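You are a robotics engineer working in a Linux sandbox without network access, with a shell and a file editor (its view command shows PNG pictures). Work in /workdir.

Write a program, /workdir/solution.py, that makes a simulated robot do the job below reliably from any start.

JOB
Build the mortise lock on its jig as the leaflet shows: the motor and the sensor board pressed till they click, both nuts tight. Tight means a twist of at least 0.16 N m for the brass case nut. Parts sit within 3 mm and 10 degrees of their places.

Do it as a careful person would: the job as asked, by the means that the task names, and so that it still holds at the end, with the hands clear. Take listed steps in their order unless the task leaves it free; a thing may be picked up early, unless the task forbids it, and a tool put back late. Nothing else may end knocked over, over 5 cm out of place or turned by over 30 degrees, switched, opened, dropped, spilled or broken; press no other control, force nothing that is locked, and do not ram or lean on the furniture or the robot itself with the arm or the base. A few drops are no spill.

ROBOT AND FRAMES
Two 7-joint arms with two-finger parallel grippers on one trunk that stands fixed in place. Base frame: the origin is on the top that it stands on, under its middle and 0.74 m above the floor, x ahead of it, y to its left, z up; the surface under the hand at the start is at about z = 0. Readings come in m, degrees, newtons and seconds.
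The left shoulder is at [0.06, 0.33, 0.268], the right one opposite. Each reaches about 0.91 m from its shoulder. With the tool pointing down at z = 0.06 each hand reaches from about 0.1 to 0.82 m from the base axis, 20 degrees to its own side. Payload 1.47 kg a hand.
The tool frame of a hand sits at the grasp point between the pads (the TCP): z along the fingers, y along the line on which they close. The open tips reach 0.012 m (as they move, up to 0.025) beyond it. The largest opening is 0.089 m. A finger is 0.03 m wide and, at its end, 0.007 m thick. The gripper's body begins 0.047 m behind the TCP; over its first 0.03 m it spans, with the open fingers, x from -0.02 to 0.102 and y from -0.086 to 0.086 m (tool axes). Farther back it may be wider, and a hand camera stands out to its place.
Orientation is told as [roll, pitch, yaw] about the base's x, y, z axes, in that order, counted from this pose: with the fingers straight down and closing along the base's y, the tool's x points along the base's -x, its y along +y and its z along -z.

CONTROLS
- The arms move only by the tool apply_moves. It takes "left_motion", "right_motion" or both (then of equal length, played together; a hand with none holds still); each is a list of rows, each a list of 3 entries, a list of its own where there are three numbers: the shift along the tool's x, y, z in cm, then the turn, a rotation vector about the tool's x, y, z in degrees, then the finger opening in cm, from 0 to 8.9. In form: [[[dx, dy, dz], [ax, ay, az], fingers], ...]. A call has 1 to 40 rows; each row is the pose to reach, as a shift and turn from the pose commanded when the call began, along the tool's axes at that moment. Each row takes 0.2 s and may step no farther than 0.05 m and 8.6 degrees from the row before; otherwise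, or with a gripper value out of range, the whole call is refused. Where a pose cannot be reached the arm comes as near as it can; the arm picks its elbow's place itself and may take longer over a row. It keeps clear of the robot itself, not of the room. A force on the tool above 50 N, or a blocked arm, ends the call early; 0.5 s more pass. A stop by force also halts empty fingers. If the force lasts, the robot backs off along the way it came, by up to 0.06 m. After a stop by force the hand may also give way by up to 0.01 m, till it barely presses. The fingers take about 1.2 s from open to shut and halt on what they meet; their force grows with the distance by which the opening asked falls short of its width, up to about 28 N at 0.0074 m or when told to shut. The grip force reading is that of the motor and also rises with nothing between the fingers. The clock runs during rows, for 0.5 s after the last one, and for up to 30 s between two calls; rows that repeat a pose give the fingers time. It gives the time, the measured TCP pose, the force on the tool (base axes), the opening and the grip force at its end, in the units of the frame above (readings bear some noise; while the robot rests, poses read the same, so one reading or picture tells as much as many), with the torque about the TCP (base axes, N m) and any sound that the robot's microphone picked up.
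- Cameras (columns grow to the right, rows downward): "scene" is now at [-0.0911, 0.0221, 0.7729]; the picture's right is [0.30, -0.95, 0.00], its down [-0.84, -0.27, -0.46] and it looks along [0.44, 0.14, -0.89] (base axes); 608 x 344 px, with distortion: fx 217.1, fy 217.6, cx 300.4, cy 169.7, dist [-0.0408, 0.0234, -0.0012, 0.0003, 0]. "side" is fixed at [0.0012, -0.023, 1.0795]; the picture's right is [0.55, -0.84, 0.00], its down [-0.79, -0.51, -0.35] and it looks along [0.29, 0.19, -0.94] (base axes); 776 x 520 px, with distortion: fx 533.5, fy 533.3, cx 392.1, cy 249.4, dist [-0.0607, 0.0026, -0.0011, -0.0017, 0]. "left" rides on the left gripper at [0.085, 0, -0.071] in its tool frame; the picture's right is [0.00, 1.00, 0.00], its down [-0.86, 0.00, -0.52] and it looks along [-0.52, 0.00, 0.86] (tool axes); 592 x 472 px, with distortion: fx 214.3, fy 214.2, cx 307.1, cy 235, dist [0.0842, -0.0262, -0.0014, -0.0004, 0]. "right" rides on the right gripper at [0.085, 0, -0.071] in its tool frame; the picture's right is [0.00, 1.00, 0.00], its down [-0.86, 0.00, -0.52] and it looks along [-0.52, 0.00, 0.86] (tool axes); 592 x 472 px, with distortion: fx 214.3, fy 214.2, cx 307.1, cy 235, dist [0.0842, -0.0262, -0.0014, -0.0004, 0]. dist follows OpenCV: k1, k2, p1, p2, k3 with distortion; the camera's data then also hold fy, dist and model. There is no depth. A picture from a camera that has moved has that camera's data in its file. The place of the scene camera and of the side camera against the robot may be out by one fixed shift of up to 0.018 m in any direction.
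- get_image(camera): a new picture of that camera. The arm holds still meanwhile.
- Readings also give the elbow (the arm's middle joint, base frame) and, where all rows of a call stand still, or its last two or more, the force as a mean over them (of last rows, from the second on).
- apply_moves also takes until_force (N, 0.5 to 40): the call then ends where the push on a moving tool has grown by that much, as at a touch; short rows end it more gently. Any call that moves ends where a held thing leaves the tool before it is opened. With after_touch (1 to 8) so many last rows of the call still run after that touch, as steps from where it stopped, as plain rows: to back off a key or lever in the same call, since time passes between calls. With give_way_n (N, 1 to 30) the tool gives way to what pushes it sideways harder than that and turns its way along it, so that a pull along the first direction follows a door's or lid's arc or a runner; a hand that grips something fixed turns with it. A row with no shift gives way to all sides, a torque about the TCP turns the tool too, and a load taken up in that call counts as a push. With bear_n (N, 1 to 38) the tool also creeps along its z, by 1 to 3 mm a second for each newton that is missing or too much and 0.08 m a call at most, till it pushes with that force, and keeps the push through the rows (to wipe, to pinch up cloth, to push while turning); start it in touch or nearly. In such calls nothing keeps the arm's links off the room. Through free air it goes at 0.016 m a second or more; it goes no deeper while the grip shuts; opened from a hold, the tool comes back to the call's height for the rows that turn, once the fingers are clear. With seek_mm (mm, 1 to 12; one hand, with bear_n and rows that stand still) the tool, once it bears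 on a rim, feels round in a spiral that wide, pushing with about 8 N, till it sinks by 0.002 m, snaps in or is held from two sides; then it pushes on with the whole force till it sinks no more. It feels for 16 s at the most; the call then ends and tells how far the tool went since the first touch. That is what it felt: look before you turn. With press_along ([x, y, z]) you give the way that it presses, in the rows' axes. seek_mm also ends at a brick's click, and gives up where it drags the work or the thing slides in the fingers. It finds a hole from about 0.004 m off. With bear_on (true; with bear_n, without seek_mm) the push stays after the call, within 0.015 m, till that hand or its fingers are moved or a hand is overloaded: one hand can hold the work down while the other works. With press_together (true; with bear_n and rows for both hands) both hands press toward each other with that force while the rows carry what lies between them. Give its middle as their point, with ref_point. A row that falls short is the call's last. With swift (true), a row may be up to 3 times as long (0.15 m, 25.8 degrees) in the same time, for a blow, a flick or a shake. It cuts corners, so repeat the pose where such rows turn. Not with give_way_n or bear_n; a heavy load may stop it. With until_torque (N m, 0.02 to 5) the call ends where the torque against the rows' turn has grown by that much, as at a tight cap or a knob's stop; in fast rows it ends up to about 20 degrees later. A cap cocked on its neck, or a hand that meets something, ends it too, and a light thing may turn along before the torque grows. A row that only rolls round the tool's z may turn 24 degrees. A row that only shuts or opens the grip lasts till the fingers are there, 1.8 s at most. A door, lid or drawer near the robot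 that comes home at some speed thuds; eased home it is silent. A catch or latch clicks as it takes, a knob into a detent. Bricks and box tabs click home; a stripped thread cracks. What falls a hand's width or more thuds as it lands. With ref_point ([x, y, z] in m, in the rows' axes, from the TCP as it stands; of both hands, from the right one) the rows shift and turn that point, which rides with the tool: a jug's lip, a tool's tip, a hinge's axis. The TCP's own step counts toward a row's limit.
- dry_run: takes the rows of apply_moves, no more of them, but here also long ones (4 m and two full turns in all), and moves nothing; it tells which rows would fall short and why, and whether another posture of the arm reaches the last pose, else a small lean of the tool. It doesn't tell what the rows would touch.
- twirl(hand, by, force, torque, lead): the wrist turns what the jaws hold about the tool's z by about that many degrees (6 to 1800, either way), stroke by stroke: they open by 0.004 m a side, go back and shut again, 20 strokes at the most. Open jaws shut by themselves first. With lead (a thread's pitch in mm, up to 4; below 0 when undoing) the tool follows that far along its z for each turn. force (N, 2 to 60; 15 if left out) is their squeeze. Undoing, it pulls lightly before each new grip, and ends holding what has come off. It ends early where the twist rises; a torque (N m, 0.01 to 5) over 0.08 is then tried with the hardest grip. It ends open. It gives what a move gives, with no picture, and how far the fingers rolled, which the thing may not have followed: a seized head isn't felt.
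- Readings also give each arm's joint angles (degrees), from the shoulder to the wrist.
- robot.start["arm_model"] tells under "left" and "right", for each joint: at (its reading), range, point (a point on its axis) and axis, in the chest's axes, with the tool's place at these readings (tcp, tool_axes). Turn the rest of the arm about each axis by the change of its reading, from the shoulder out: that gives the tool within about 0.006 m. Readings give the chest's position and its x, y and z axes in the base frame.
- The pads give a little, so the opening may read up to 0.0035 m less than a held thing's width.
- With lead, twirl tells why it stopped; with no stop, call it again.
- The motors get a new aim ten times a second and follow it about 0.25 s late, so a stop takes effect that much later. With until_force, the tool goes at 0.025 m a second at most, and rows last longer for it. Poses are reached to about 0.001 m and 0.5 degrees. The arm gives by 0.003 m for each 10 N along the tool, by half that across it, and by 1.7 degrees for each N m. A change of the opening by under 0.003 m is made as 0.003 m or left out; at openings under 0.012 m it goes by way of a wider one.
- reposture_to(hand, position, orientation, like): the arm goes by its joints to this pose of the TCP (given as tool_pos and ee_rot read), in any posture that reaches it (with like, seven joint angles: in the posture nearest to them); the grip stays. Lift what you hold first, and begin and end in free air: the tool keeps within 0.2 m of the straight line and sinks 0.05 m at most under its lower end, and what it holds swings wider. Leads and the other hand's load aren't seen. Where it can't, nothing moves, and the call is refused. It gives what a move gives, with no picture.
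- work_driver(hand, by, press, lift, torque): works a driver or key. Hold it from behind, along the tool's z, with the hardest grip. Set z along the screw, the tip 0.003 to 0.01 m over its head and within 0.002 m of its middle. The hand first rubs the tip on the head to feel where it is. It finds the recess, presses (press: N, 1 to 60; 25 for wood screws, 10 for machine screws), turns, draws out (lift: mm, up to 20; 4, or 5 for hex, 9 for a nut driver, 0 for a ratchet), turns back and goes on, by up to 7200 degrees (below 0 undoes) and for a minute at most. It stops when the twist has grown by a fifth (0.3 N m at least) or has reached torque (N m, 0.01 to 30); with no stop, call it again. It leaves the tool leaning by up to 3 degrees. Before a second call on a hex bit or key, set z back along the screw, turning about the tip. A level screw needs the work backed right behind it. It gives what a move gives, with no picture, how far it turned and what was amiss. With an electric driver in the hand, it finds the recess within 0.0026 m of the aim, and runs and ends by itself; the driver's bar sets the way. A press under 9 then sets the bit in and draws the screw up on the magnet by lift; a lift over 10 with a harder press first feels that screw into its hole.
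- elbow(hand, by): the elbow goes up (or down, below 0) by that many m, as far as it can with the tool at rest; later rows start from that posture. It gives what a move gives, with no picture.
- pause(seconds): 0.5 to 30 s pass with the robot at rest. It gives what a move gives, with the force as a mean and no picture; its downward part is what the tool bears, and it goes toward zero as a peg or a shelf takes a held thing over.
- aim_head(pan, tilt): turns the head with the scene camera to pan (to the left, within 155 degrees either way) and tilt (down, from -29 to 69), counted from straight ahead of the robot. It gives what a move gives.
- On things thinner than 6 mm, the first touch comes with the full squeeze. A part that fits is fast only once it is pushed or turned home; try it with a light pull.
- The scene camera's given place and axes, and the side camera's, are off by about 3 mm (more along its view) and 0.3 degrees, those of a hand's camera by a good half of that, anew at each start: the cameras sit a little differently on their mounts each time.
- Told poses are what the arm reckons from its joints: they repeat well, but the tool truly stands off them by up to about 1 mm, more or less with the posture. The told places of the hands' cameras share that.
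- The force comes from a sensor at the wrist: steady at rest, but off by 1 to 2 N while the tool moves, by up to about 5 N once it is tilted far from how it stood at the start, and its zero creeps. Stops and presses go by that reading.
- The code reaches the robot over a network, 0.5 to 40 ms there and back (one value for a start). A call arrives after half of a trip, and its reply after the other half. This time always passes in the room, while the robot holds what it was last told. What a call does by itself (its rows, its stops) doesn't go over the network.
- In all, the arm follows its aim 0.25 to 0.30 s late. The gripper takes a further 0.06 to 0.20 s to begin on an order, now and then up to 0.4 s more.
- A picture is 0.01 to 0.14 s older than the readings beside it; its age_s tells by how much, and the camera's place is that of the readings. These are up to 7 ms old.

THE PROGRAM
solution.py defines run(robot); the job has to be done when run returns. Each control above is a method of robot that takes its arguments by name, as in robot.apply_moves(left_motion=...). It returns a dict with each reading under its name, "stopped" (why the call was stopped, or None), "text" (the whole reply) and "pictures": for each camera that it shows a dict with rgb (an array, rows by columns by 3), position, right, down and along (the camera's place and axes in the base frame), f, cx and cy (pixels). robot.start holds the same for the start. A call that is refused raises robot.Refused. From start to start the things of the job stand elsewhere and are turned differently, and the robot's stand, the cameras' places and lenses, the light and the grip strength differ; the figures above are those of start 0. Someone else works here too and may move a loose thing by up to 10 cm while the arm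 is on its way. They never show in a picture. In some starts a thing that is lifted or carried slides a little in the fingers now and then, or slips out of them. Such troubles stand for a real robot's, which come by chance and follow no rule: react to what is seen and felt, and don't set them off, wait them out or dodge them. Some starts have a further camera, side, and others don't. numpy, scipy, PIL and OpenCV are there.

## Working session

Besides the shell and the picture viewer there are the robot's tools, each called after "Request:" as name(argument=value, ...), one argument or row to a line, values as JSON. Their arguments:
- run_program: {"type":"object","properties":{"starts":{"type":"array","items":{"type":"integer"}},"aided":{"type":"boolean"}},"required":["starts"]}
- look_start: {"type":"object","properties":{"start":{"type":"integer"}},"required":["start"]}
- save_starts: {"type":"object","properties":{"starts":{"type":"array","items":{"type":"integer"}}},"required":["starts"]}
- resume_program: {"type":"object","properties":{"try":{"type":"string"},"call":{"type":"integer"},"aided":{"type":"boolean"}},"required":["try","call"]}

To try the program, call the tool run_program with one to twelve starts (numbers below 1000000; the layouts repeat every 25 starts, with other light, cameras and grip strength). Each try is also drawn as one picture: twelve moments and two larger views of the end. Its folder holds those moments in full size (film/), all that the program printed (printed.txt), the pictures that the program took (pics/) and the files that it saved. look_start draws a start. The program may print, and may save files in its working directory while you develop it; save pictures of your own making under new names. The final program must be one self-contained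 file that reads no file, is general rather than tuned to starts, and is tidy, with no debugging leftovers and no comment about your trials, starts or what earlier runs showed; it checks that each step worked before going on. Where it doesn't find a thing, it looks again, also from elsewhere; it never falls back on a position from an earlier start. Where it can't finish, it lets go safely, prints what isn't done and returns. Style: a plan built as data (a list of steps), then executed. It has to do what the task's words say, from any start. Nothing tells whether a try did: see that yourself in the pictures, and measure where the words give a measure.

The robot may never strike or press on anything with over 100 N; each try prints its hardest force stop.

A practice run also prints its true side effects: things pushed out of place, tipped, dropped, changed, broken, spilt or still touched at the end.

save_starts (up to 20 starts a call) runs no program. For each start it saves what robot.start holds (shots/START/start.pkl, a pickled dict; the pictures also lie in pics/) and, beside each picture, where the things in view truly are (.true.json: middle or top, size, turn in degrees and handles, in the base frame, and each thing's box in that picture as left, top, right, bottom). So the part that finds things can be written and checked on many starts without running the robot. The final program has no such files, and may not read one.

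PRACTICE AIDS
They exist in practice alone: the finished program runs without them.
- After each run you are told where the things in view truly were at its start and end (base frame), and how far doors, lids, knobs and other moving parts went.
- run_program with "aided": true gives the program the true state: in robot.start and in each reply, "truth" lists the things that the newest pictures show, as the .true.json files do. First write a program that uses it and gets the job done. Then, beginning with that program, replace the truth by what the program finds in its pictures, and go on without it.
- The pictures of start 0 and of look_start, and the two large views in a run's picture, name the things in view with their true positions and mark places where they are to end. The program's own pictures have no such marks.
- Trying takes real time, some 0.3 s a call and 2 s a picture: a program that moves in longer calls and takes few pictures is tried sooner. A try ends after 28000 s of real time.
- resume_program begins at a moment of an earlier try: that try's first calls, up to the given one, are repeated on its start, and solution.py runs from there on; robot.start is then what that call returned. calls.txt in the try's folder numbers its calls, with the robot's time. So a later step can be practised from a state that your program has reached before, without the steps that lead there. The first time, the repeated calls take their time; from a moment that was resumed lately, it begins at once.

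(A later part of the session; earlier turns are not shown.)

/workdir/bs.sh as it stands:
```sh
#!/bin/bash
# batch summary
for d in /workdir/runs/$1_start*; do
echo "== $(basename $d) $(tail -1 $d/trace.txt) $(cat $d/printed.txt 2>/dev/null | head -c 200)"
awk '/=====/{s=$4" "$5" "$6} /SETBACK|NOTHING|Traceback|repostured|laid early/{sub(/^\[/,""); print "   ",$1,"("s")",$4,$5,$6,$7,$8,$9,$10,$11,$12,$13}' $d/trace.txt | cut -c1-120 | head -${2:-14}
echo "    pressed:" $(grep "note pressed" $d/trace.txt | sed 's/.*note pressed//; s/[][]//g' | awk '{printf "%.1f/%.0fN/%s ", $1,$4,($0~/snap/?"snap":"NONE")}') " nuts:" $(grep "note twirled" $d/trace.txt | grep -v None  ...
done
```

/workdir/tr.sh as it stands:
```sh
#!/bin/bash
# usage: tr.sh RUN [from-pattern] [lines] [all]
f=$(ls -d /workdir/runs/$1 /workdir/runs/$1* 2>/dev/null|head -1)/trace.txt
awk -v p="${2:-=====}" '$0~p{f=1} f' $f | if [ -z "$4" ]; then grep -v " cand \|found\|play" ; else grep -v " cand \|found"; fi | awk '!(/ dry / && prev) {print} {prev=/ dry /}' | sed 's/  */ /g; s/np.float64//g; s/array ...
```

Request:
run_program(
  starts=[45,70,41,46,47],
  aided=true,
)

```text
start 45: the program ran to its end; ended at 1312 s after 874 calls; force stops 0; side effects: none; picture: runs/047_start45/film.png
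truly, at the start (base frame, m): brass latch bolt middle [0.381, 0.252, 0.009], turned 92.0 degrees; red bolt spring middle [0.151, 0.424, 0.006], turned 68.0 degrees; bronze follower middle [0.129, 0.051, 0.01], turned -57.0 degrees; steel dead bolt middle [0.148, 0.228, 0.009], turned -164.0 degrees; brass tumbler plate middle [0.326, 0.393, 0.018], turned -73.0 degrees; blue tumbler plate middle [0.311, 0.443, 0.018], turned -73.0 degrees; copper tumbler plate middle [0.296, 0.493, 0.018], turned -73.0 degrees; large white gear middle [0.345, 0.147, 0.008], turned -152.0 degrees; small black gear middle [0.126, -0.134, 0.008], turned 112.0 degrees; yellow spacer sleeve middle [0.401, 0.53, 0.01], turned -18.0 degrees; yellow spacer sleeve middle [0.443, 0.702, 0.01], turned -75.0 degrees; mortise case cover middle [0.394, -0.188, 0.014], turned 119.0 degrees; square handle bar middle [0.277, 0.617, 0.04], turned -73.0 degrees; brass case nut middle [0.207, -0.084, 0.009], turned -160.0 degrees; brass case nut middle [0.268, -0.032, 0.009], turned 61.0 degrees; worm drive motor middle [0.116, 0.126, 0.008], turned -110.0 degrees
truly, at the end (base frame, m): brass latch bolt middle [0.271, 0.24, 0.024], turned -90.0 degrees; bronze follower middle [0.254, 0.22, 0.025], turned -90.0 degrees; steel dead bolt middle [0.259, 0.166, 0.024], turned -90.0 degrees; brass tumbler plate middle [0.249, 0.168, 0.021], turned -89.0 degrees; blue tumbler plate middle [0.249, 0.168, 0.025], turned -91.0 degrees; copper tumbler plate middle [0.249, 0.168, 0.029], turned -90.0 degrees; large white gear middle [0.243, 0.124, 0.023], turned -31.0 degrees; small black gear middle [0.268, 0.108, 0.023], turned 83.0 degrees; yellow spacer sleeve middle [0.289, 0.206, 0.025], turned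 -48.0 degrees; yellow spacer sleeve middle [0.216, 0.141, 0.025], turned -94.0 degrees; mortise case cover middle [0.254, 0.17, 0.033], turned -90.0 degrees; square handle bar middle [0.254, 0.207, 0.047], turned 180.0 degrees; brass case nut middle [0.216, 0.141, 0.046], turned 178.0 degrees; brass case nut middle [0.289, 0.206, 0.046], turned 16.0 degrees; worm drive motor middle [0.247, 0.091, 0.023], turned -90.0 degrees; bolt sensor board middle [0.294, 0.124, 0.023], turned -90.0 degrees
The spring is fitted, at attempt 2.
The latch bolt is fitted, at attempt 1.
Setback: the dead bolt slipped in the fingers.
The dead bolt is fitted, at attempt 2.
The follower is fitted, at attempt 1.
Setback: the brass tumbler slipped in the fingers.
The brass tumbler is fitted, at attempt 3.
The blue tumbler is fitted, at attempt 1.
The copper tumbler is fitted, at attempt 1.
Setback: there is no free way for the left hand.
The sensor board is fitted, at attempt 2.
The motor is fitted, at attempt 1.
The black gear is fitted, at attempt 1.
The white gear is fitted, at attempt 1.
The sleeve is fitted, at attempt 1.
The sleeve is fitted, at attempt 1.
The cover is fitted, at attempt 1.
The nut is fitted, at attempt 1.
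The nut is fitted, at attempt 1.
The bar is fitted, at attempt 1.

start 70: the program ran to its end; ended at 1222 s after 821 calls; force stops 0; side effects: motor mortise does not stay where it was left; picture: runs/047_start70/film.png
truly, at the start (base frame, m): brass latch bolt middle [0.381, 0.253, 0.009], turned 92.0 degrees; red bolt spring middle [0.151, 0.424, 0.006], turned 68.0 degrees; bronze follower middle [0.128, 0.051, 0.01], turned -57.0 degrees; steel dead bolt middle [0.148, 0.228, 0.009], turned -164.0 degrees; brass tumbler plate middle [0.326, 0.394, 0.018], turned -73.0 degrees; blue tumbler plate middle [0.311, 0.443, 0.018], turned -73.0 degrees; copper tumbler plate middle [0.296, 0.493, 0.018], turned -73.0 degrees; large white gear middle [0.345, 0.147, 0.008], turned -152.0 degrees; small black gear middle [0.126, -0.134, 0.008], turned 112.0 degrees; yellow spacer sleeve middle [0.401, 0.53, 0.01], turned -18.0 degrees; yellow spacer sleeve middle [0.442, 0.702, 0.01], turned -75.0 degrees; mortise case cover middle [0.394, -0.188, 0.014], turned 119.0 degrees; square handle bar middle [0.277, 0.617, 0.04], turned -73.0 degrees; brass case nut middle [0.207, -0.084, 0.009], turned -160.0 degrees; brass case nut middle [0.268, -0.032, 0.009], turned 61.0 degrees; worm drive motor middle [0.116, 0.126, 0.008], turned -110.0 degrees
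truly, at the end (base frame, m): brass latch bolt middle [0.272, 0.24, 0.024], turned -90.0 degrees; bronze follower middle [0.253, 0.22, 0.025], turned -89.0 degrees; steel dead bolt middle [0.259, 0.166, 0.024], turned -90.0 degrees; brass tumbler plate middle [0.249, 0.168, 0.021], turned -90.0 degrees; blue tumbler plate middle [0.25, 0.168, 0.025], turned -90.0 degrees; copper tumbler plate middle [0.249, 0.168, 0.029], turned -90.0 degrees; large white gear middle [0.243, 0.124, 0.023], turned -27.0 degrees; small black gear middle [0.268, 0.108, 0.023], turned 82.0 degrees; yellow spacer sleeve middle [0.29, 0.206, 0.025], turned -48.0 degrees; yellow spacer sleeve middle [0.216, 0.141, 0.025], turned -95.0 degrees; mortise case cover middle [0.254, 0.17, 0.033], turned -90.0 degrees; square handle bar middle [0.253, 0.206, 0.047], turned 180.0 degrees; brass case nut middle [0.216, 0.141, 0.046], turned 177.0 degrees; brass case nut middle [0.289, 0.206, 0.046], turned 8.0 degrees; worm drive motor middle [0.247, 0.091, 0.023], turned -90.0 degrees; bolt sensor board middle [0.294, 0.124, 0.023], turned -90.0 degrees
Setback: the left arm does not reach down to the seat.
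The spring is fitted, at attempt 3.
The latch bolt is fitted, at attempt 1.
The dead bolt is fitted, at attempt 2.
The follower is fitted, at attempt 1.
The brass tumbler is fitted, at attempt 1.
The blue tumbler is fitted, at attempt 1.
The copper tumbler is fitted, at attempt 1.
Setback: there is no free way for the left hand.
The sensor board is fitted, at attempt 2.
The motor is fitted, at attempt 1.
The black gear is fitted, at attempt 1.
The white gear is fitted, at attempt 1.
The sleeve is fitted, at attempt 1.
The sleeve is fitted, at attempt 1.
The cover is fitted, at attempt 1.
The nut is fitted, at attempt 1.
The nut is fitted, at attempt 1.
The bar is fitted, at attempt 1.

start 41: the program ran to its end; ended at 1517 s after 998 calls; force stops 0; side effects: none; picture: runs/047_start41/film.png
truly, at the start (base frame, m): brass latch bolt middle [0.277, 0.464, 0.009], turned 31.0 degrees; red bolt spring middle [0.184, 0.443, 0.006], turned 111.0 degrees; bronze follower middle [0.204, 0.291, 0.01], turned -146.0 degrees; steel dead bolt middle [0.249, 0.608, 0.009], turned 116.0 degrees; brass tumbler plate middle [0.443, 0.312, 0.018], turned -88.0 degrees; blue tumbler plate middle [0.441, 0.364, 0.018], turned -88.0 degrees; copper tumbler plate middle [0.439, 0.416, 0.018], turned -88.0 degrees; large white gear middle [0.408, -0.066, 0.008], turned -99.0 degrees; small black gear middle [0.075, 0.015, 0.008], turned -62.0 degrees; yellow spacer sleeve middle [0.365, 0.552, 0.01], turned -138.0 degrees; yellow spacer sleeve middle [0.453, 0.455, 0.018], turned -86.0 degrees; mortise case cover middle [0.339, -0.264, 0.014], turned -80.0 degrees; square handle bar middle [0.453, 0.541, 0.04], turned -88.0 degrees; brass case nut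 middle [0.407, 0.212, 0.009], turned 115.0 degrees; brass case nut middle [0.587, -0.09, 0.009], turned 148.0 degrees; worm drive motor middle [0.376, 0.014, 0.008], turned -89.0 degrees
truly, at the end (base frame, m): brass latch bolt middle [0.322, 0.24, 0.024], turned -90.0 degrees; red bolt spring middle [0.277, 0.239, 0.021], turned 89.0 degrees; bronze follower middle [0.303, 0.219, 0.025], turned -89.0 degrees; steel dead bolt middle [0.308, 0.166, 0.024], turned -91.0 degrees; brass tumbler plate middle [0.299, 0.168, 0.021], turned -90.0 degrees; blue tumbler plate middle [0.299, 0.168, 0.025], turned -89.0 degrees; copper tumbler plate middle [0.3, 0.168, 0.029], turned -90.0 degrees; large white gear middle [0.293, 0.124, 0.023], turned -70.0 degrees; small black gear middle [0.318, 0.107, 0.023], turned 145.0 degrees; yellow spacer sleeve middle [0.339, 0.205, 0.025], turned -168.0 degrees; yellow spacer sleeve middle [0.266, 0.141, 0.025], turned -105.0 degrees; mortise case cover middle [0.304, 0.171, 0.033], turned -90.0 degrees; square handle bar middle [0.303, 0.205, 0.047], turned -179.0 degrees; brass case nut middle [0.339, 0.206, 0.046], turned -17.0 degrees; brass case nut middle [0.266, 0.141, 0.046], turned 84.0 degrees; worm drive motor middle [0.297, 0.091, 0.023], turned -90.0 degrees
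The spring is fitted, at attempt 2.
The latch bolt is fitted, at attempt 1.
The dead bolt is fitted, at attempt 1.
The follower is fitted, at attempt 2.
The brass tumbler is fitted, at attempt 1.
The blue tumbler is fitted, at attempt 1.
The copper tumbler is fitted, at attempt 1.
The sensor board is fitted, at attempt 1.
The motor is fitted, at attempt 1.
Setback: there is no free way for the left hand.
Setback: there is no free way for the left hand.
Setback: there is no free way for the left hand.
Setback: there is no free way for the left hand.
Setback: the bar does not go back to its place.
Setback: there is no free way for the left hand.
The black gear is fitted, at attempt 8.
The white gear is fitted, at attempt 1.
The sleeve is fitted, at attempt 1.
The sleeve is fitted, at attempt 1.
The cover is fitted, at attempt 1.
The nut is fitted, at attempt 2.
The nut is fitted, at attempt 2.
The bar is fitted, at attempt 1.

start 46: the program ran to its end; ended at 1177 s after 764 calls; force stops 0; side effects: none; picture: runs/047_start46/film.png
truly, at the start (base frame, m): brass latch bolt middle [0.177, 0.208, 0.009], turned -18.0 degrees; red bolt spring middle [0.278, 0.432, 0.006], turned -140.0 degrees; bronze follower middle [0.5, 0.463, 0.01], turned 149.0 degrees; steel dead bolt middle [0.252, 0.585, 0.009], turned -33.0 degrees; brass tumbler plate middle [0.415, 0.352, 0.018], turned -90.0 degrees; blue tumbler plate middle [0.415, 0.404, 0.018], turned -90.0 degrees; copper tumbler plate middle [0.415, 0.456, 0.018], turned -90.0 degrees; large white gear middle [0.418, 0.075, 0.008], turned 34.0 degrees; small black gear middle [0.127, -0.021, 0.008], turned 179.0 degrees; yellow spacer sleeve middle [0.332, 0.608, 0.01], turned 162.0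 degrees; yellow spacer sleeve middle [0.244, 0.363, 0.01], turned -125.0 degrees; mortise case cover middle [0.251, -0.228, 0.014], turned 96.0 degrees; square handle bar middle [0.433, 0.58, 0.04], turned -90.0 degrees; brass case nut middle [0.397, 0.146, 0.009], turned 4.0 degrees; brass case nut middle [0.461, -0.011, 0.009], turned 85.0 degrees; worm drive motor middle [0.518, -0.13, 0.008], turned 74.0 degrees
truly, at the end (base frame, m): brass latch bolt middle [0.322, 0.24, 0.024], turned -90.0 degrees; red bolt spring middle [0.277, 0.241, 0.021], turned -90.0 degrees; bronze follower middle [0.303, 0.219, 0.025], turned -89.0 degrees; steel dead bolt middle [0.309, 0.166, 0.024], turned -90.0 degrees; brass tumbler plate middle [0.299, 0.168, 0.021], turned -90.0 degrees; blue tumbler plate middle [0.299, 0.168, 0.025], turned -90.0 degrees; copper tumbler plate middle [0.299, 0.168, 0.029], turned -90.0 degrees; large white gear middle [0.293, 0.124, 0.023], turned 50.0 degrees; small black gear middle [0.318, 0.107, 0.023], turned -142.0 degrees; yellow spacer sleeve middle [0.339, 0.206, 0.025], turned 116.0 degrees; yellow spacer sleeve middle [0.266, 0.141, 0.025], turned 160.0 degrees; mortise case cover middle [0.304, 0.17, 0.033], turned -90.0 degrees; square handle bar middle [0.303, 0.206, 0.047], turned -89.0 degrees; brass case nut middle [0.266, 0.141, 0.046], turned -139.0 degrees; brass case nut middle [0.339, 0.206, 0.046], turned 32.0 degrees; worm drive motor middle [0.297, 0.091, 0.023], turned -90.0 degrees
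The spring is fitted, at attempt 1.
The latch bolt is fitted, at attempt 2.
The dead bolt is fitted, at attempt 1.
The follower is fitted, at attempt 1.
The brass tumbler is fitted, at attempt 1.
The blue tumbler is fitted, at attempt 1.
The copper tumbler is fitted, at attempt 1.
The sensor board is fitted, at attempt 1.
The motor is fitted, at attempt 1.
Setback: there is no free way for the left hand.
The black gear is fitted, at attempt 2.
The white gear is fitted, at attempt 1.
The sleeve is fitted, at attempt 1.
The sleeve is fitted, at attempt 1.
The cover is fitted, at attempt 1.
The nut is fitted, at attempt 1.
The nut is fitted, at attempt 1.
The bar is fitted, at attempt 3.

start 47: the program ran to its end; ended at 1158 s after 764 calls; force stops 0; side effects: none; picture: runs/047_start47/film.png
truly, at the start (base frame, m): brass latch bolt middle [0.259, 0.34, 0.009], turned 166.0 degrees; red bolt spring middle [0.348, 0.456, 0.006], turned 97.0 degrees; bronze follower middle [0.196, 0.18, 0.01], turned -128.0 degrees; steel dead bolt middle [0.205, 0.492, 0.009], turned -25.0 degrees; brass tumbler plate middle [0.428, 0.339, 0.018], turned -92.0 degrees; blue tumbler plate middle [0.43, 0.391, 0.018], turned -92.0 degrees; copper tumbler plate middle [0.432, 0.443, 0.018], turned -92.0 degrees; large white gear middle [0.169, 0.098, 0.008], turned 66.0 degrees; small black gear middle [0.19, -0.039, 0.008], turned -22.0 degrees; yellow spacer sleeve middle [0.183, 0.329, 0.01], turned 152.0 degrees; yellow spacer sleeve middle [0.25, 0.408, 0.01], turned -87.0 degrees; mortise case cover middle [0.438, -0.177, 0.014], turned -180.0 degrees; square handle bar middle [0.454, 0.566, 0.04], turned -92.0 degrees; brass case nut middle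 [0.425, 0.132, 0.009], turned -100.0 degrees; brass case nut middle [0.376, -0.074, 0.009], turned 164.0 degrees; worm drive motor middle [0.076, -0.14, 0.008], turned -115.0 degrees
truly, at the end (base frame, m): brass latch bolt middle [0.321, 0.24, 0.024], turned -90.0 degrees; red bolt spring middle [0.276, 0.241, 0.021], turned 90.0 degrees; bronze follower middle [0.303, 0.219, 0.025], turned -89.0 degrees; brass tumbler plate middle [0.299, 0.168, 0.021], turned -90.0 degrees; blue tumbler plate middle [0.299, 0.168, 0.025], turned -90.0 degrees; copper tumbler plate middle [0.299, 0.168, 0.029], turned -89.0 degrees; large white gear middle [0.293, 0.123, 0.023], turned 111.0 degrees; small black gear middle [0.318, 0.108, 0.023], turned -51.0 degrees; yellow spacer sleeve middle [0.34, 0.205, 0.025], turned 175.0 degrees; mortise case cover middle [0.304, 0.17, 0.033], turned -90.0 degrees; square handle bar middle [0.303, 0.205, 0.047], turned -179.0 degrees; brass case nut middle [0.266, 0.141, 0.046], turned -171.0 degrees; brass case nut middle [0.339, 0.206, 0.046], turned 111.0 degrees; worm drive motor middle [0.297, 0.091, 0.023], turned -90.0 degrees; bolt sensor board middle [0.344, 0.124, 0.023], turned -90.0 degrees; gear carton middle [0.65, -0.3, 0.045], turned -86.0 degrees
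The spring is fitted, at attempt 1.
The latch bolt is fitted, at attempt 1.
The dead bolt is fitted, at attempt 1.
The follower is fitted, at attempt 1.
The brass tumbler is fitted, at attempt 1.
The blue tumbler is fitted, at attempt 1.
The copper tumbler is fitted, at attempt 1.
The sensor board is fitted, at attempt 1.
The motor is fitted, at attempt 1.
The black gear is fitted, at attempt 1.
The white gear is fitted, at attempt 1.
Setback: the fingers met something over the sleeve.
The sleeve is fitted, at attempt 2.
The sleeve is fitted, at attempt 2.
The cover is fitted, at attempt 1.
The nut is fitted, at attempt 1.
The nut is fitted, at attempt 1.
The bar is fitted, at attempt 1.
```

```bash
cd /workdir; ./bs.sh 047 6 | grep -a "pressed\|==\|early" | cut -c1-170; W=200 ./tr.sh 047_start70 "=====" 400 | grep -a "check \|===== 0\|lowered\|way " | head -30 | cut -c1-170; W=200 ./tr.sh 047_start70 "===== 16" 40 all | cut -c1-190
```

```text
== 047_start41 [998 1517s] end cpu 300 mem 410 The spring is fitted, at attempt 2.
    122 (0 spring 0) early 0.2 [197.73 528.47 0.21 0.27 120.16] hand [ 199.
    251 (3 follower 0) early 0.2 [ 295.65 365.94 0.18 0.25 -120.1 ] hand
    569 (9 black gear) early 1.2 [418.05 608.42 1.2 0.22 89.89] hand [ 418.2
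    914 (15 nut 0) early 0.3 [ 518.03 -151.55 0.29 0.1 165. ] hand
    pressed: 1.1/19N/snap 1.3/15N/snap  nuts: 22.0/2180/tight 20.8/2146/tight  heard: 2 'heard': 'snap'
== 047_start45 [874 1312s] end cpu 157 mem 410 The spring is fitted, at attempt 2.
    115 (0 spring 0) early 0.4 [214.62 515.8 0.36 3.5 119.98] hand [220.1 506.3
    370 (4 brass tumbler) early 1.3 [194.57 534.52 4.62 12.08 -59.9 ] hand [196.9
    pressed: 0.7/20N/snap 1.1/18N/snap  nuts: 22.0/2151/tight 21.2/2160/tight  heard: 2 'heard': 'snap'
== 047_start46 [764 1177s] end cpu 106 mem 410 The spring is fitted, at attempt 1.
    150 (1 latch bolt) early 0.0 [177.14 111.4 0.02 0.01 -29.95] hand [167.8 95.2
    pressed: 0.7/33N/snap 1.2/18N/snap  nuts: 23.3/2102/tight 22.2/2150/tight  heard: 2 'heard': 'snap'
== 047_start47 [764 1158s] end cpu 109 mem 397 The spring is fitted, at attempt 1.
    576 (12 sleeve 0) early 0.1 [298.99 362.51 0.07 0.16 37.42] hand [299. 362.4
    pressed: 1.3/25N/snap 1.1/21N/snap  nuts: 21.1/2143/tight 21.7/2145/tight  heard: 2 'heard': 'snap'
== 047_start70 [821 1222s] end cpu 114 mem 401 Setback: the left arm does not reach down to the seat.
    114 (0 spring 0) early 0.5 [199.46 534.55 0.35 3.7 90.02] hand [199.5 523.6
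    150 (0 spring 2) early -1.4 [359.46 315.28 -1.41 0.14 -60.05] hand [ 364.8
    263 (2 dead bolt) early -0.2 [131.31 561.26 -0.1 0.09 -30.25] hand [158.2 584.2
    pressed: 0.0/29N/snap 0.4/28N/snap  nuts: 21.2/2167/tight 21.6/2160/tight  heard: 2 'heard': 'snap'
[90 99s] ===== 0 spring 0 cpu 29
[94 126s] way left cost 2.92 open 35.4 [ 152.21 428.3 31.11 -113.34 30. ] [ 152.21 428.3 61.11 -113.34 30. ]
[117 149s] ===== 0 spring 1 cpu 34
[118 149s] way left cost 8.27 open 20.8 [205.3 534.66 27.08 180. 0. ] [ 231.27 239.83 42.08 -180. 0. ]
[142 171s] lowered False [-0.24 0.3 31.4 -0.01 -0.2 -0.16] [ 0.4 -0.1 0.7]
[142 171s] ===== 0 spring 2 cpu 35
[170 214s] way right cost 5.67 open 20.8 [ 356.16 313.39 27.08 -150.53 0. ] [230.22 240.09 42.08 -0.19 0. ]
[193 244s] lowered False [ -0.02 0.22 3.7 -0.16 0.04 -180. ] [ 0.5 -0.4 -0.2]
[203 252s] check spring m 0.74 [ 0.04 0.9 -0.08 -0.18 -0.15 -0.38] err [-0.08 0.58 -0.58 -0.12 18. ]
[204 252s] way right cost 4.38 open 34.0 [ 367.29 252.05 30.92 -178.31 0. ] [284.51 239.87 45.92 0.26 0. ]
[228 284s] lowered True [-0.24 0.93 -0.08 0.31 0.1 -0.15] [ 0.3 -0.2 0. ]
[238 291s] check latch bolt m 0.71 [-0.41 0.26 0.42 0.3 0.35 -0.1 ] err [-0.64 -0. -0.28 -0.06 0. ]
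[242 304s] way left cost 4.76 open 31.6 [ 146.97 194.04 35.8 -163.71 30. ] [ 146.97 194.04 65.8 -163.71 30. ]
[267 334s] way left cost 2.67 open 43.8 [ 145.1 584.71 30.43 -120. 0. ] [ 285.55 165.64 45.43 -179.96 0. ]
[291 361s] lowered True [-0.25 -0.38 4.8 0.19 0. 0.07] [-0.7 -0.2 -0.9]
[292 363s] lowered True [ 0.2 0.15 0.54 -0.31 -0. -0.03] [-1.2 -0.7 0.9]
[302 370s] check dead bolt m 0.75 [ 0.46 0.99 1.11 -0.03 0.55 -0.3 ] err [ 0.54 -0.61 0.76 -0.51 0. ]
[303 370s] way left cost 2.05 open 34.4 [136.78 36.75 31.91 122.8 0. ] [253.62 202.95 46.91 89.79 0. ]
[326 395s] lowered True [ 0.42 0.42 -0.04 0. -0.07 0.21] [-0.2 -0.2 1. ]
[336 402s] check follower m 0.63 [-0.13 -0.01 0.26 0.8 -1.29 0.68] err [ 0.2 -0. -0.64 -0.47 0. ]
[337 402s] way left cost 3.06 open 31.6 [ 312.72 387.78 39.77 -163.11 0. ] [234.86 166.32 42.77 179.86 0. ]
[361 426s] lowered True [ 0.24 0.16 13.99 0.31 -0.3 -0.06] [-0.2 -0.3 0.6]
[362 428s] lowered False [ 0.34 0.06 2.19 0.31 -0.3 -0.06] [-0.3 -0.3 0.1]
[372 435s] check brass tumbler m 0.71 [ 0.74 0.17 1.1 1.31 -1.28 -0.29] err [ 0.52 -0.85 0.95 -0.51 0. ]
[373 435s] way left cost 1.85 open 31.6 [ 297.78 437.59 39.77 -163.13 0. ] [234.88 165.75 46.77 179.8 0. ]
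[397 460s] lowered False [0.29 0.11 1.69 0.27 0.1 0. ] [ 0. -0.4 0.4]
[407 467s] check blue tumbler m 0.65 [ 0.6 0.33 0.74 1.22 -1.55 -0.35] err [-0.32 -0.56 0.58 -0.58 0. ]
[408 467s] way left cost 2.58 open 35.9 [ 281.96 489.59 39.66 -163.3 0. ] [235.39 168.04 50.66 179.79 0. ]
[432 490s] lowered True [-0.09 0.64 6.62 0.22 -0.1 0.37] [-0.5 -0.2 1. ]
[433 492s] lowered False [-0.29 0.04 1.82 0.22 -0.1 0.37] [ 0.1 -0.2 0.6]
[782 1177s] ===== 16 bar 0 cpu 112
[783 1177s] way left cost 1.47 open 18.0 [ 277.57 616.49 80.77 -160.19 0. ] [253.3 206.01 87.77 89.72 0. ]
[787 1186s] play left 33 [ 217.8 594.7 111.1 -160.2 0.22] miss [ 1.38 0.24 -0.33 0.01] F [0.7 0.2 0.4] w 17.7
[791 1188s] play left 3 [ 279.1 616.3 110.4 -160.4 0.2] miss [1.37 0.69 0.37 0.21] F [0.7 0.3 0.4] w 17.7
[792 1188s] see bar m 0.66 c 0.42 [276.99 616.92 8. 0. 108.56] d [-0. -0. -0. 0. -0. 0.04] err [ -0.01 -0.08 -0. -178.44 0. ]
[793 1191s] play left 7 {'until_force': 4.0} [ 278. 617. 87. -161.7 0.1] miss [ 0.99 0.25 -0.23 0.26] F [ 1. -0.1 0.2] w 17.7
[794 1192s] play left 5 {'until_force': 4.0} [ 278.2 616.8 80.7 -161.6 0.1] miss [1.11 0.5 0.07 0.16] F [0.6 0.4 0.5] w 17.7
[795 1194s] gripped 8.0 of 8 [0.8 0.2 0.6] 27.9
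[796 1194s] held m 0.33 n 76 [ 0.05 -0.07 0. 0. -0. -0.42] err [ 0.24 0.55 -0. 179.82 0. ]
[797 1195s] play left 2 {'until_force': 12} [ 277.8 616.9 88.6 -161.6 0.1] miss [0.43 0.13 0.15 0.11] F [ 0.9 0. -0.1] w 8.0
[798 1196s] play left 3 [ 277.1 616.7 110.7 -161.6 0.1] miss [-0.3 0.1 0.05 0.11] F [0.8 0.3 0.3] w 8.0
[801 1200s] play left 15 [253.8 269.9 124.2 89.4 0.1] miss [ 0.05 0.22 0.5 -0.1 ] F [0.8 0.1 0.1] w 8.0
[804 1201s] play left 3 [253.4 204.2 124. 89.4 0.2] miss [ 0.75 -0.18 0.7 -0.1 ] F [1.5 0.2 0.2] w 8.0
[805 1201s] jig m 0.72 [254.32 169.96 15.18 -0.76 0.46 -90.19]
[805 1201s] held m 0.70 n 150 [ 0.03 -0.04 0.04 0. -0.28 -0.02] err [ 0.51 0.08 0.27 179.84 0. ]
[805 1201s] slid? 0.70 -> 0.87 px 0.9 [-0.04 -0.1 -0.46 0. -2.35 -0.1 ]
[806 1208s] play left 27 {'until_force': 5} stopped in row 27 (left hand): the force on the tool changed by as much as was asked; the [253.7 205. 87.9 89.4 0.1] miss [ 0.14 -0.37 -2.16 -0.04
[806 1208s] lowered True [-0.1 0.37 0.17 0.14 0.14 90.04] [0.7 0.1 1. ]
[808 1210s] play left 4 [253.6 205.2 94.1 89.4 0.1] miss [-0.04 -0.27 -0.16 -0.04] F [0.7 0.4 0.1] w 12.1
[809 1211s] play left 3 [253.6 205.5 120.3 89.4 0.1] miss [-0.22 -0.19 -0.31 -0.03] F [0.9 0.3 0.6] w 12.1
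[812 1214s] play left 2 [253.6 205.5 120.3 89.4 0.1] miss [-0.15 -0.13 -0.22 -0.02] F [0.9 0.2 0.6] w 50.0
[815 1215s] play left 3 [253.4 270.3 119.3 89.4 0.2] miss [ 0.05 0.77 0.57 -0.02] F [0.8 0.3 0.3] w 50.0
[816 1215s] check bar m 0.70 [ 0.84 0.45 -1.94 0.22 -1.44 0.22] err [ 0.76 -0.08 -1.95 90.02 0. ]
[818 1217s] play left 5 [254.2 270.7 149.7 89.4 0.1] miss [-0.27 -0.26 -0. -0.01] F [0.9 0. 0.1] w 50.0
[820 1222s] play left 21 [ 199.8 620.7 299.7 -114.9 0.32] miss [ 0.55 -0.48 0.3 -0.1 ] F [0.9 0. 0.4] w 50.0
[821 1222s] end cpu 114 mem 401
```

View /workdir/runs/047_start70/film.png

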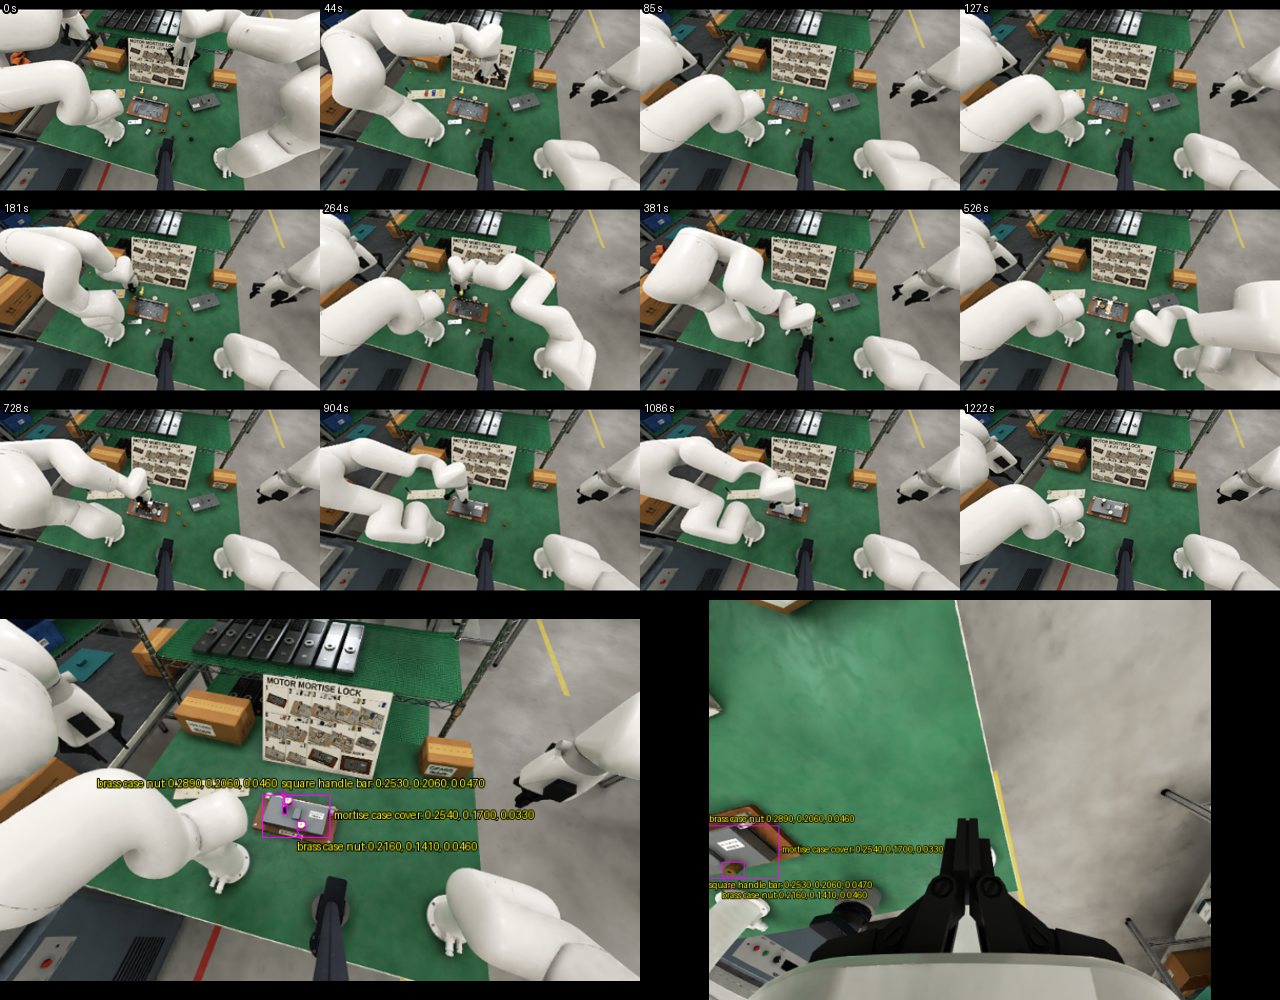

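```bash
cd /workdir && ls && ls runs | tail -20 && wc -l src/*.py tmp/final_036.py
```

```text
base.py
bs.sh
build.py
cal0.py
camlib.py
colstat.py
crops.py
det0.py
det1.py
det2.py
dev.py
exp
fit2.py
fit3.py
fitjig.py
fitjig2.py
fitparts.py
lay.py
lay2.py
leaf.py
mont.py
pics
py.sh
reach1.py
reach2.py
runs
rv.py
shots
slides.py
sm.sh
solution.py
src
start0
surv.py
tmp
tr.sh
view.py
038_start19
038_start20
038_start21
038_start22
038_start23
038_start24
039_start20
041_start18
041_start20
041_start22
042_start22
043_start22
044_start22
045_start18
046_start18
047_start41
047_start45
047_start46
047_start47
047_start70
   223 src/a_geom.py
   150 src/b_edges.py
   114 src/c_models.py
   449 src/d_find.py
   249 src/e_arm.py
   148 src/f_plan.py
   268 src/g_bench.py
   489 src/h_job.py
  2049 tmp/final_036.py
  4139 total
```

```bash
cd /workdir && ls runs/047_start70 | head -30 && tail -30 runs/047_start70/printed.txt | cut -c1-220 && tail -15 runs/047_start70/calls.txt | cut -c1-220
```

```text
calls.txt
film
film.png
fit_01_spring.jpg
fit_02_spring.jpg
fit_03_spring.jpg
fit_04_latch_bolt.jpg
fit_05_dead_bolt.jpg
fit_06_dead_bolt.jpg
fit_07_follower.jpg
fit_08_brass_tumbler.jpg
fit_09_blue_tumbler.jpg
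fit_10_copper_tumbler.jpg
fit_12_sensor_board.jpg
fit_13_motor.jpg
fit_14_black_gear.jpg
fit_15_white_gear.jpg
fit_16_sleeve.jpg
fit_17_sleeve.jpg
fit_18_cover.jpg
fit_19_nut.jpg
fit_20_nut.jpg
fit_21_bar.jpg
pics
printed.txt
solution.py
state_0090.pkl
state_0117.pkl
state_0142.pkl
state_0203.pkl
Setback: the left arm does not reach down to the seat.
The spring is fitted, at attempt 3.
The latch bolt is fitted, at attempt 1.
The dead bolt is fitted, at attempt 2.
The follower is fitted, at attempt 1.
The brass tumbler is fitted, at attempt 1.
The blue tumbler is fitted, at attempt 1.
The copper tumbler is fitted, at attempt 1.
Setback: there is no free way for the left hand.
The sensor board is fitted, at attempt 2.
The motor is fitted, at attempt 1.
The black gear is fitted, at attempt 1.
The white gear is fitted, at attempt 1.
The sleeve is fitted, at attempt 1.
The sleeve is fitted, at attempt 1.
The cover is fitted, at attempt 1.
The nut is fitted, at attempt 1.
The nut is fitted, at attempt 1.
The bar is fitted, at attempt 1.
807 1208.7 s apply_moves
808 1210.0 s apply_moves
809 1211.2 s apply_moves
810 1212.8 s apply_moves
811 1212.8 s dry_run
812 1213.7 s apply_moves
813 1213.8 s get_image
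814 1213.9 s dry_run
815 1215.0 s apply_moves
816 1215.0 s get_image
817 1215.2 s dry_run
818 1216.7 s apply_moves
819 1216.8 s dry_run
820 1221.5 s apply_moves
821 1222.3 s elbow
```

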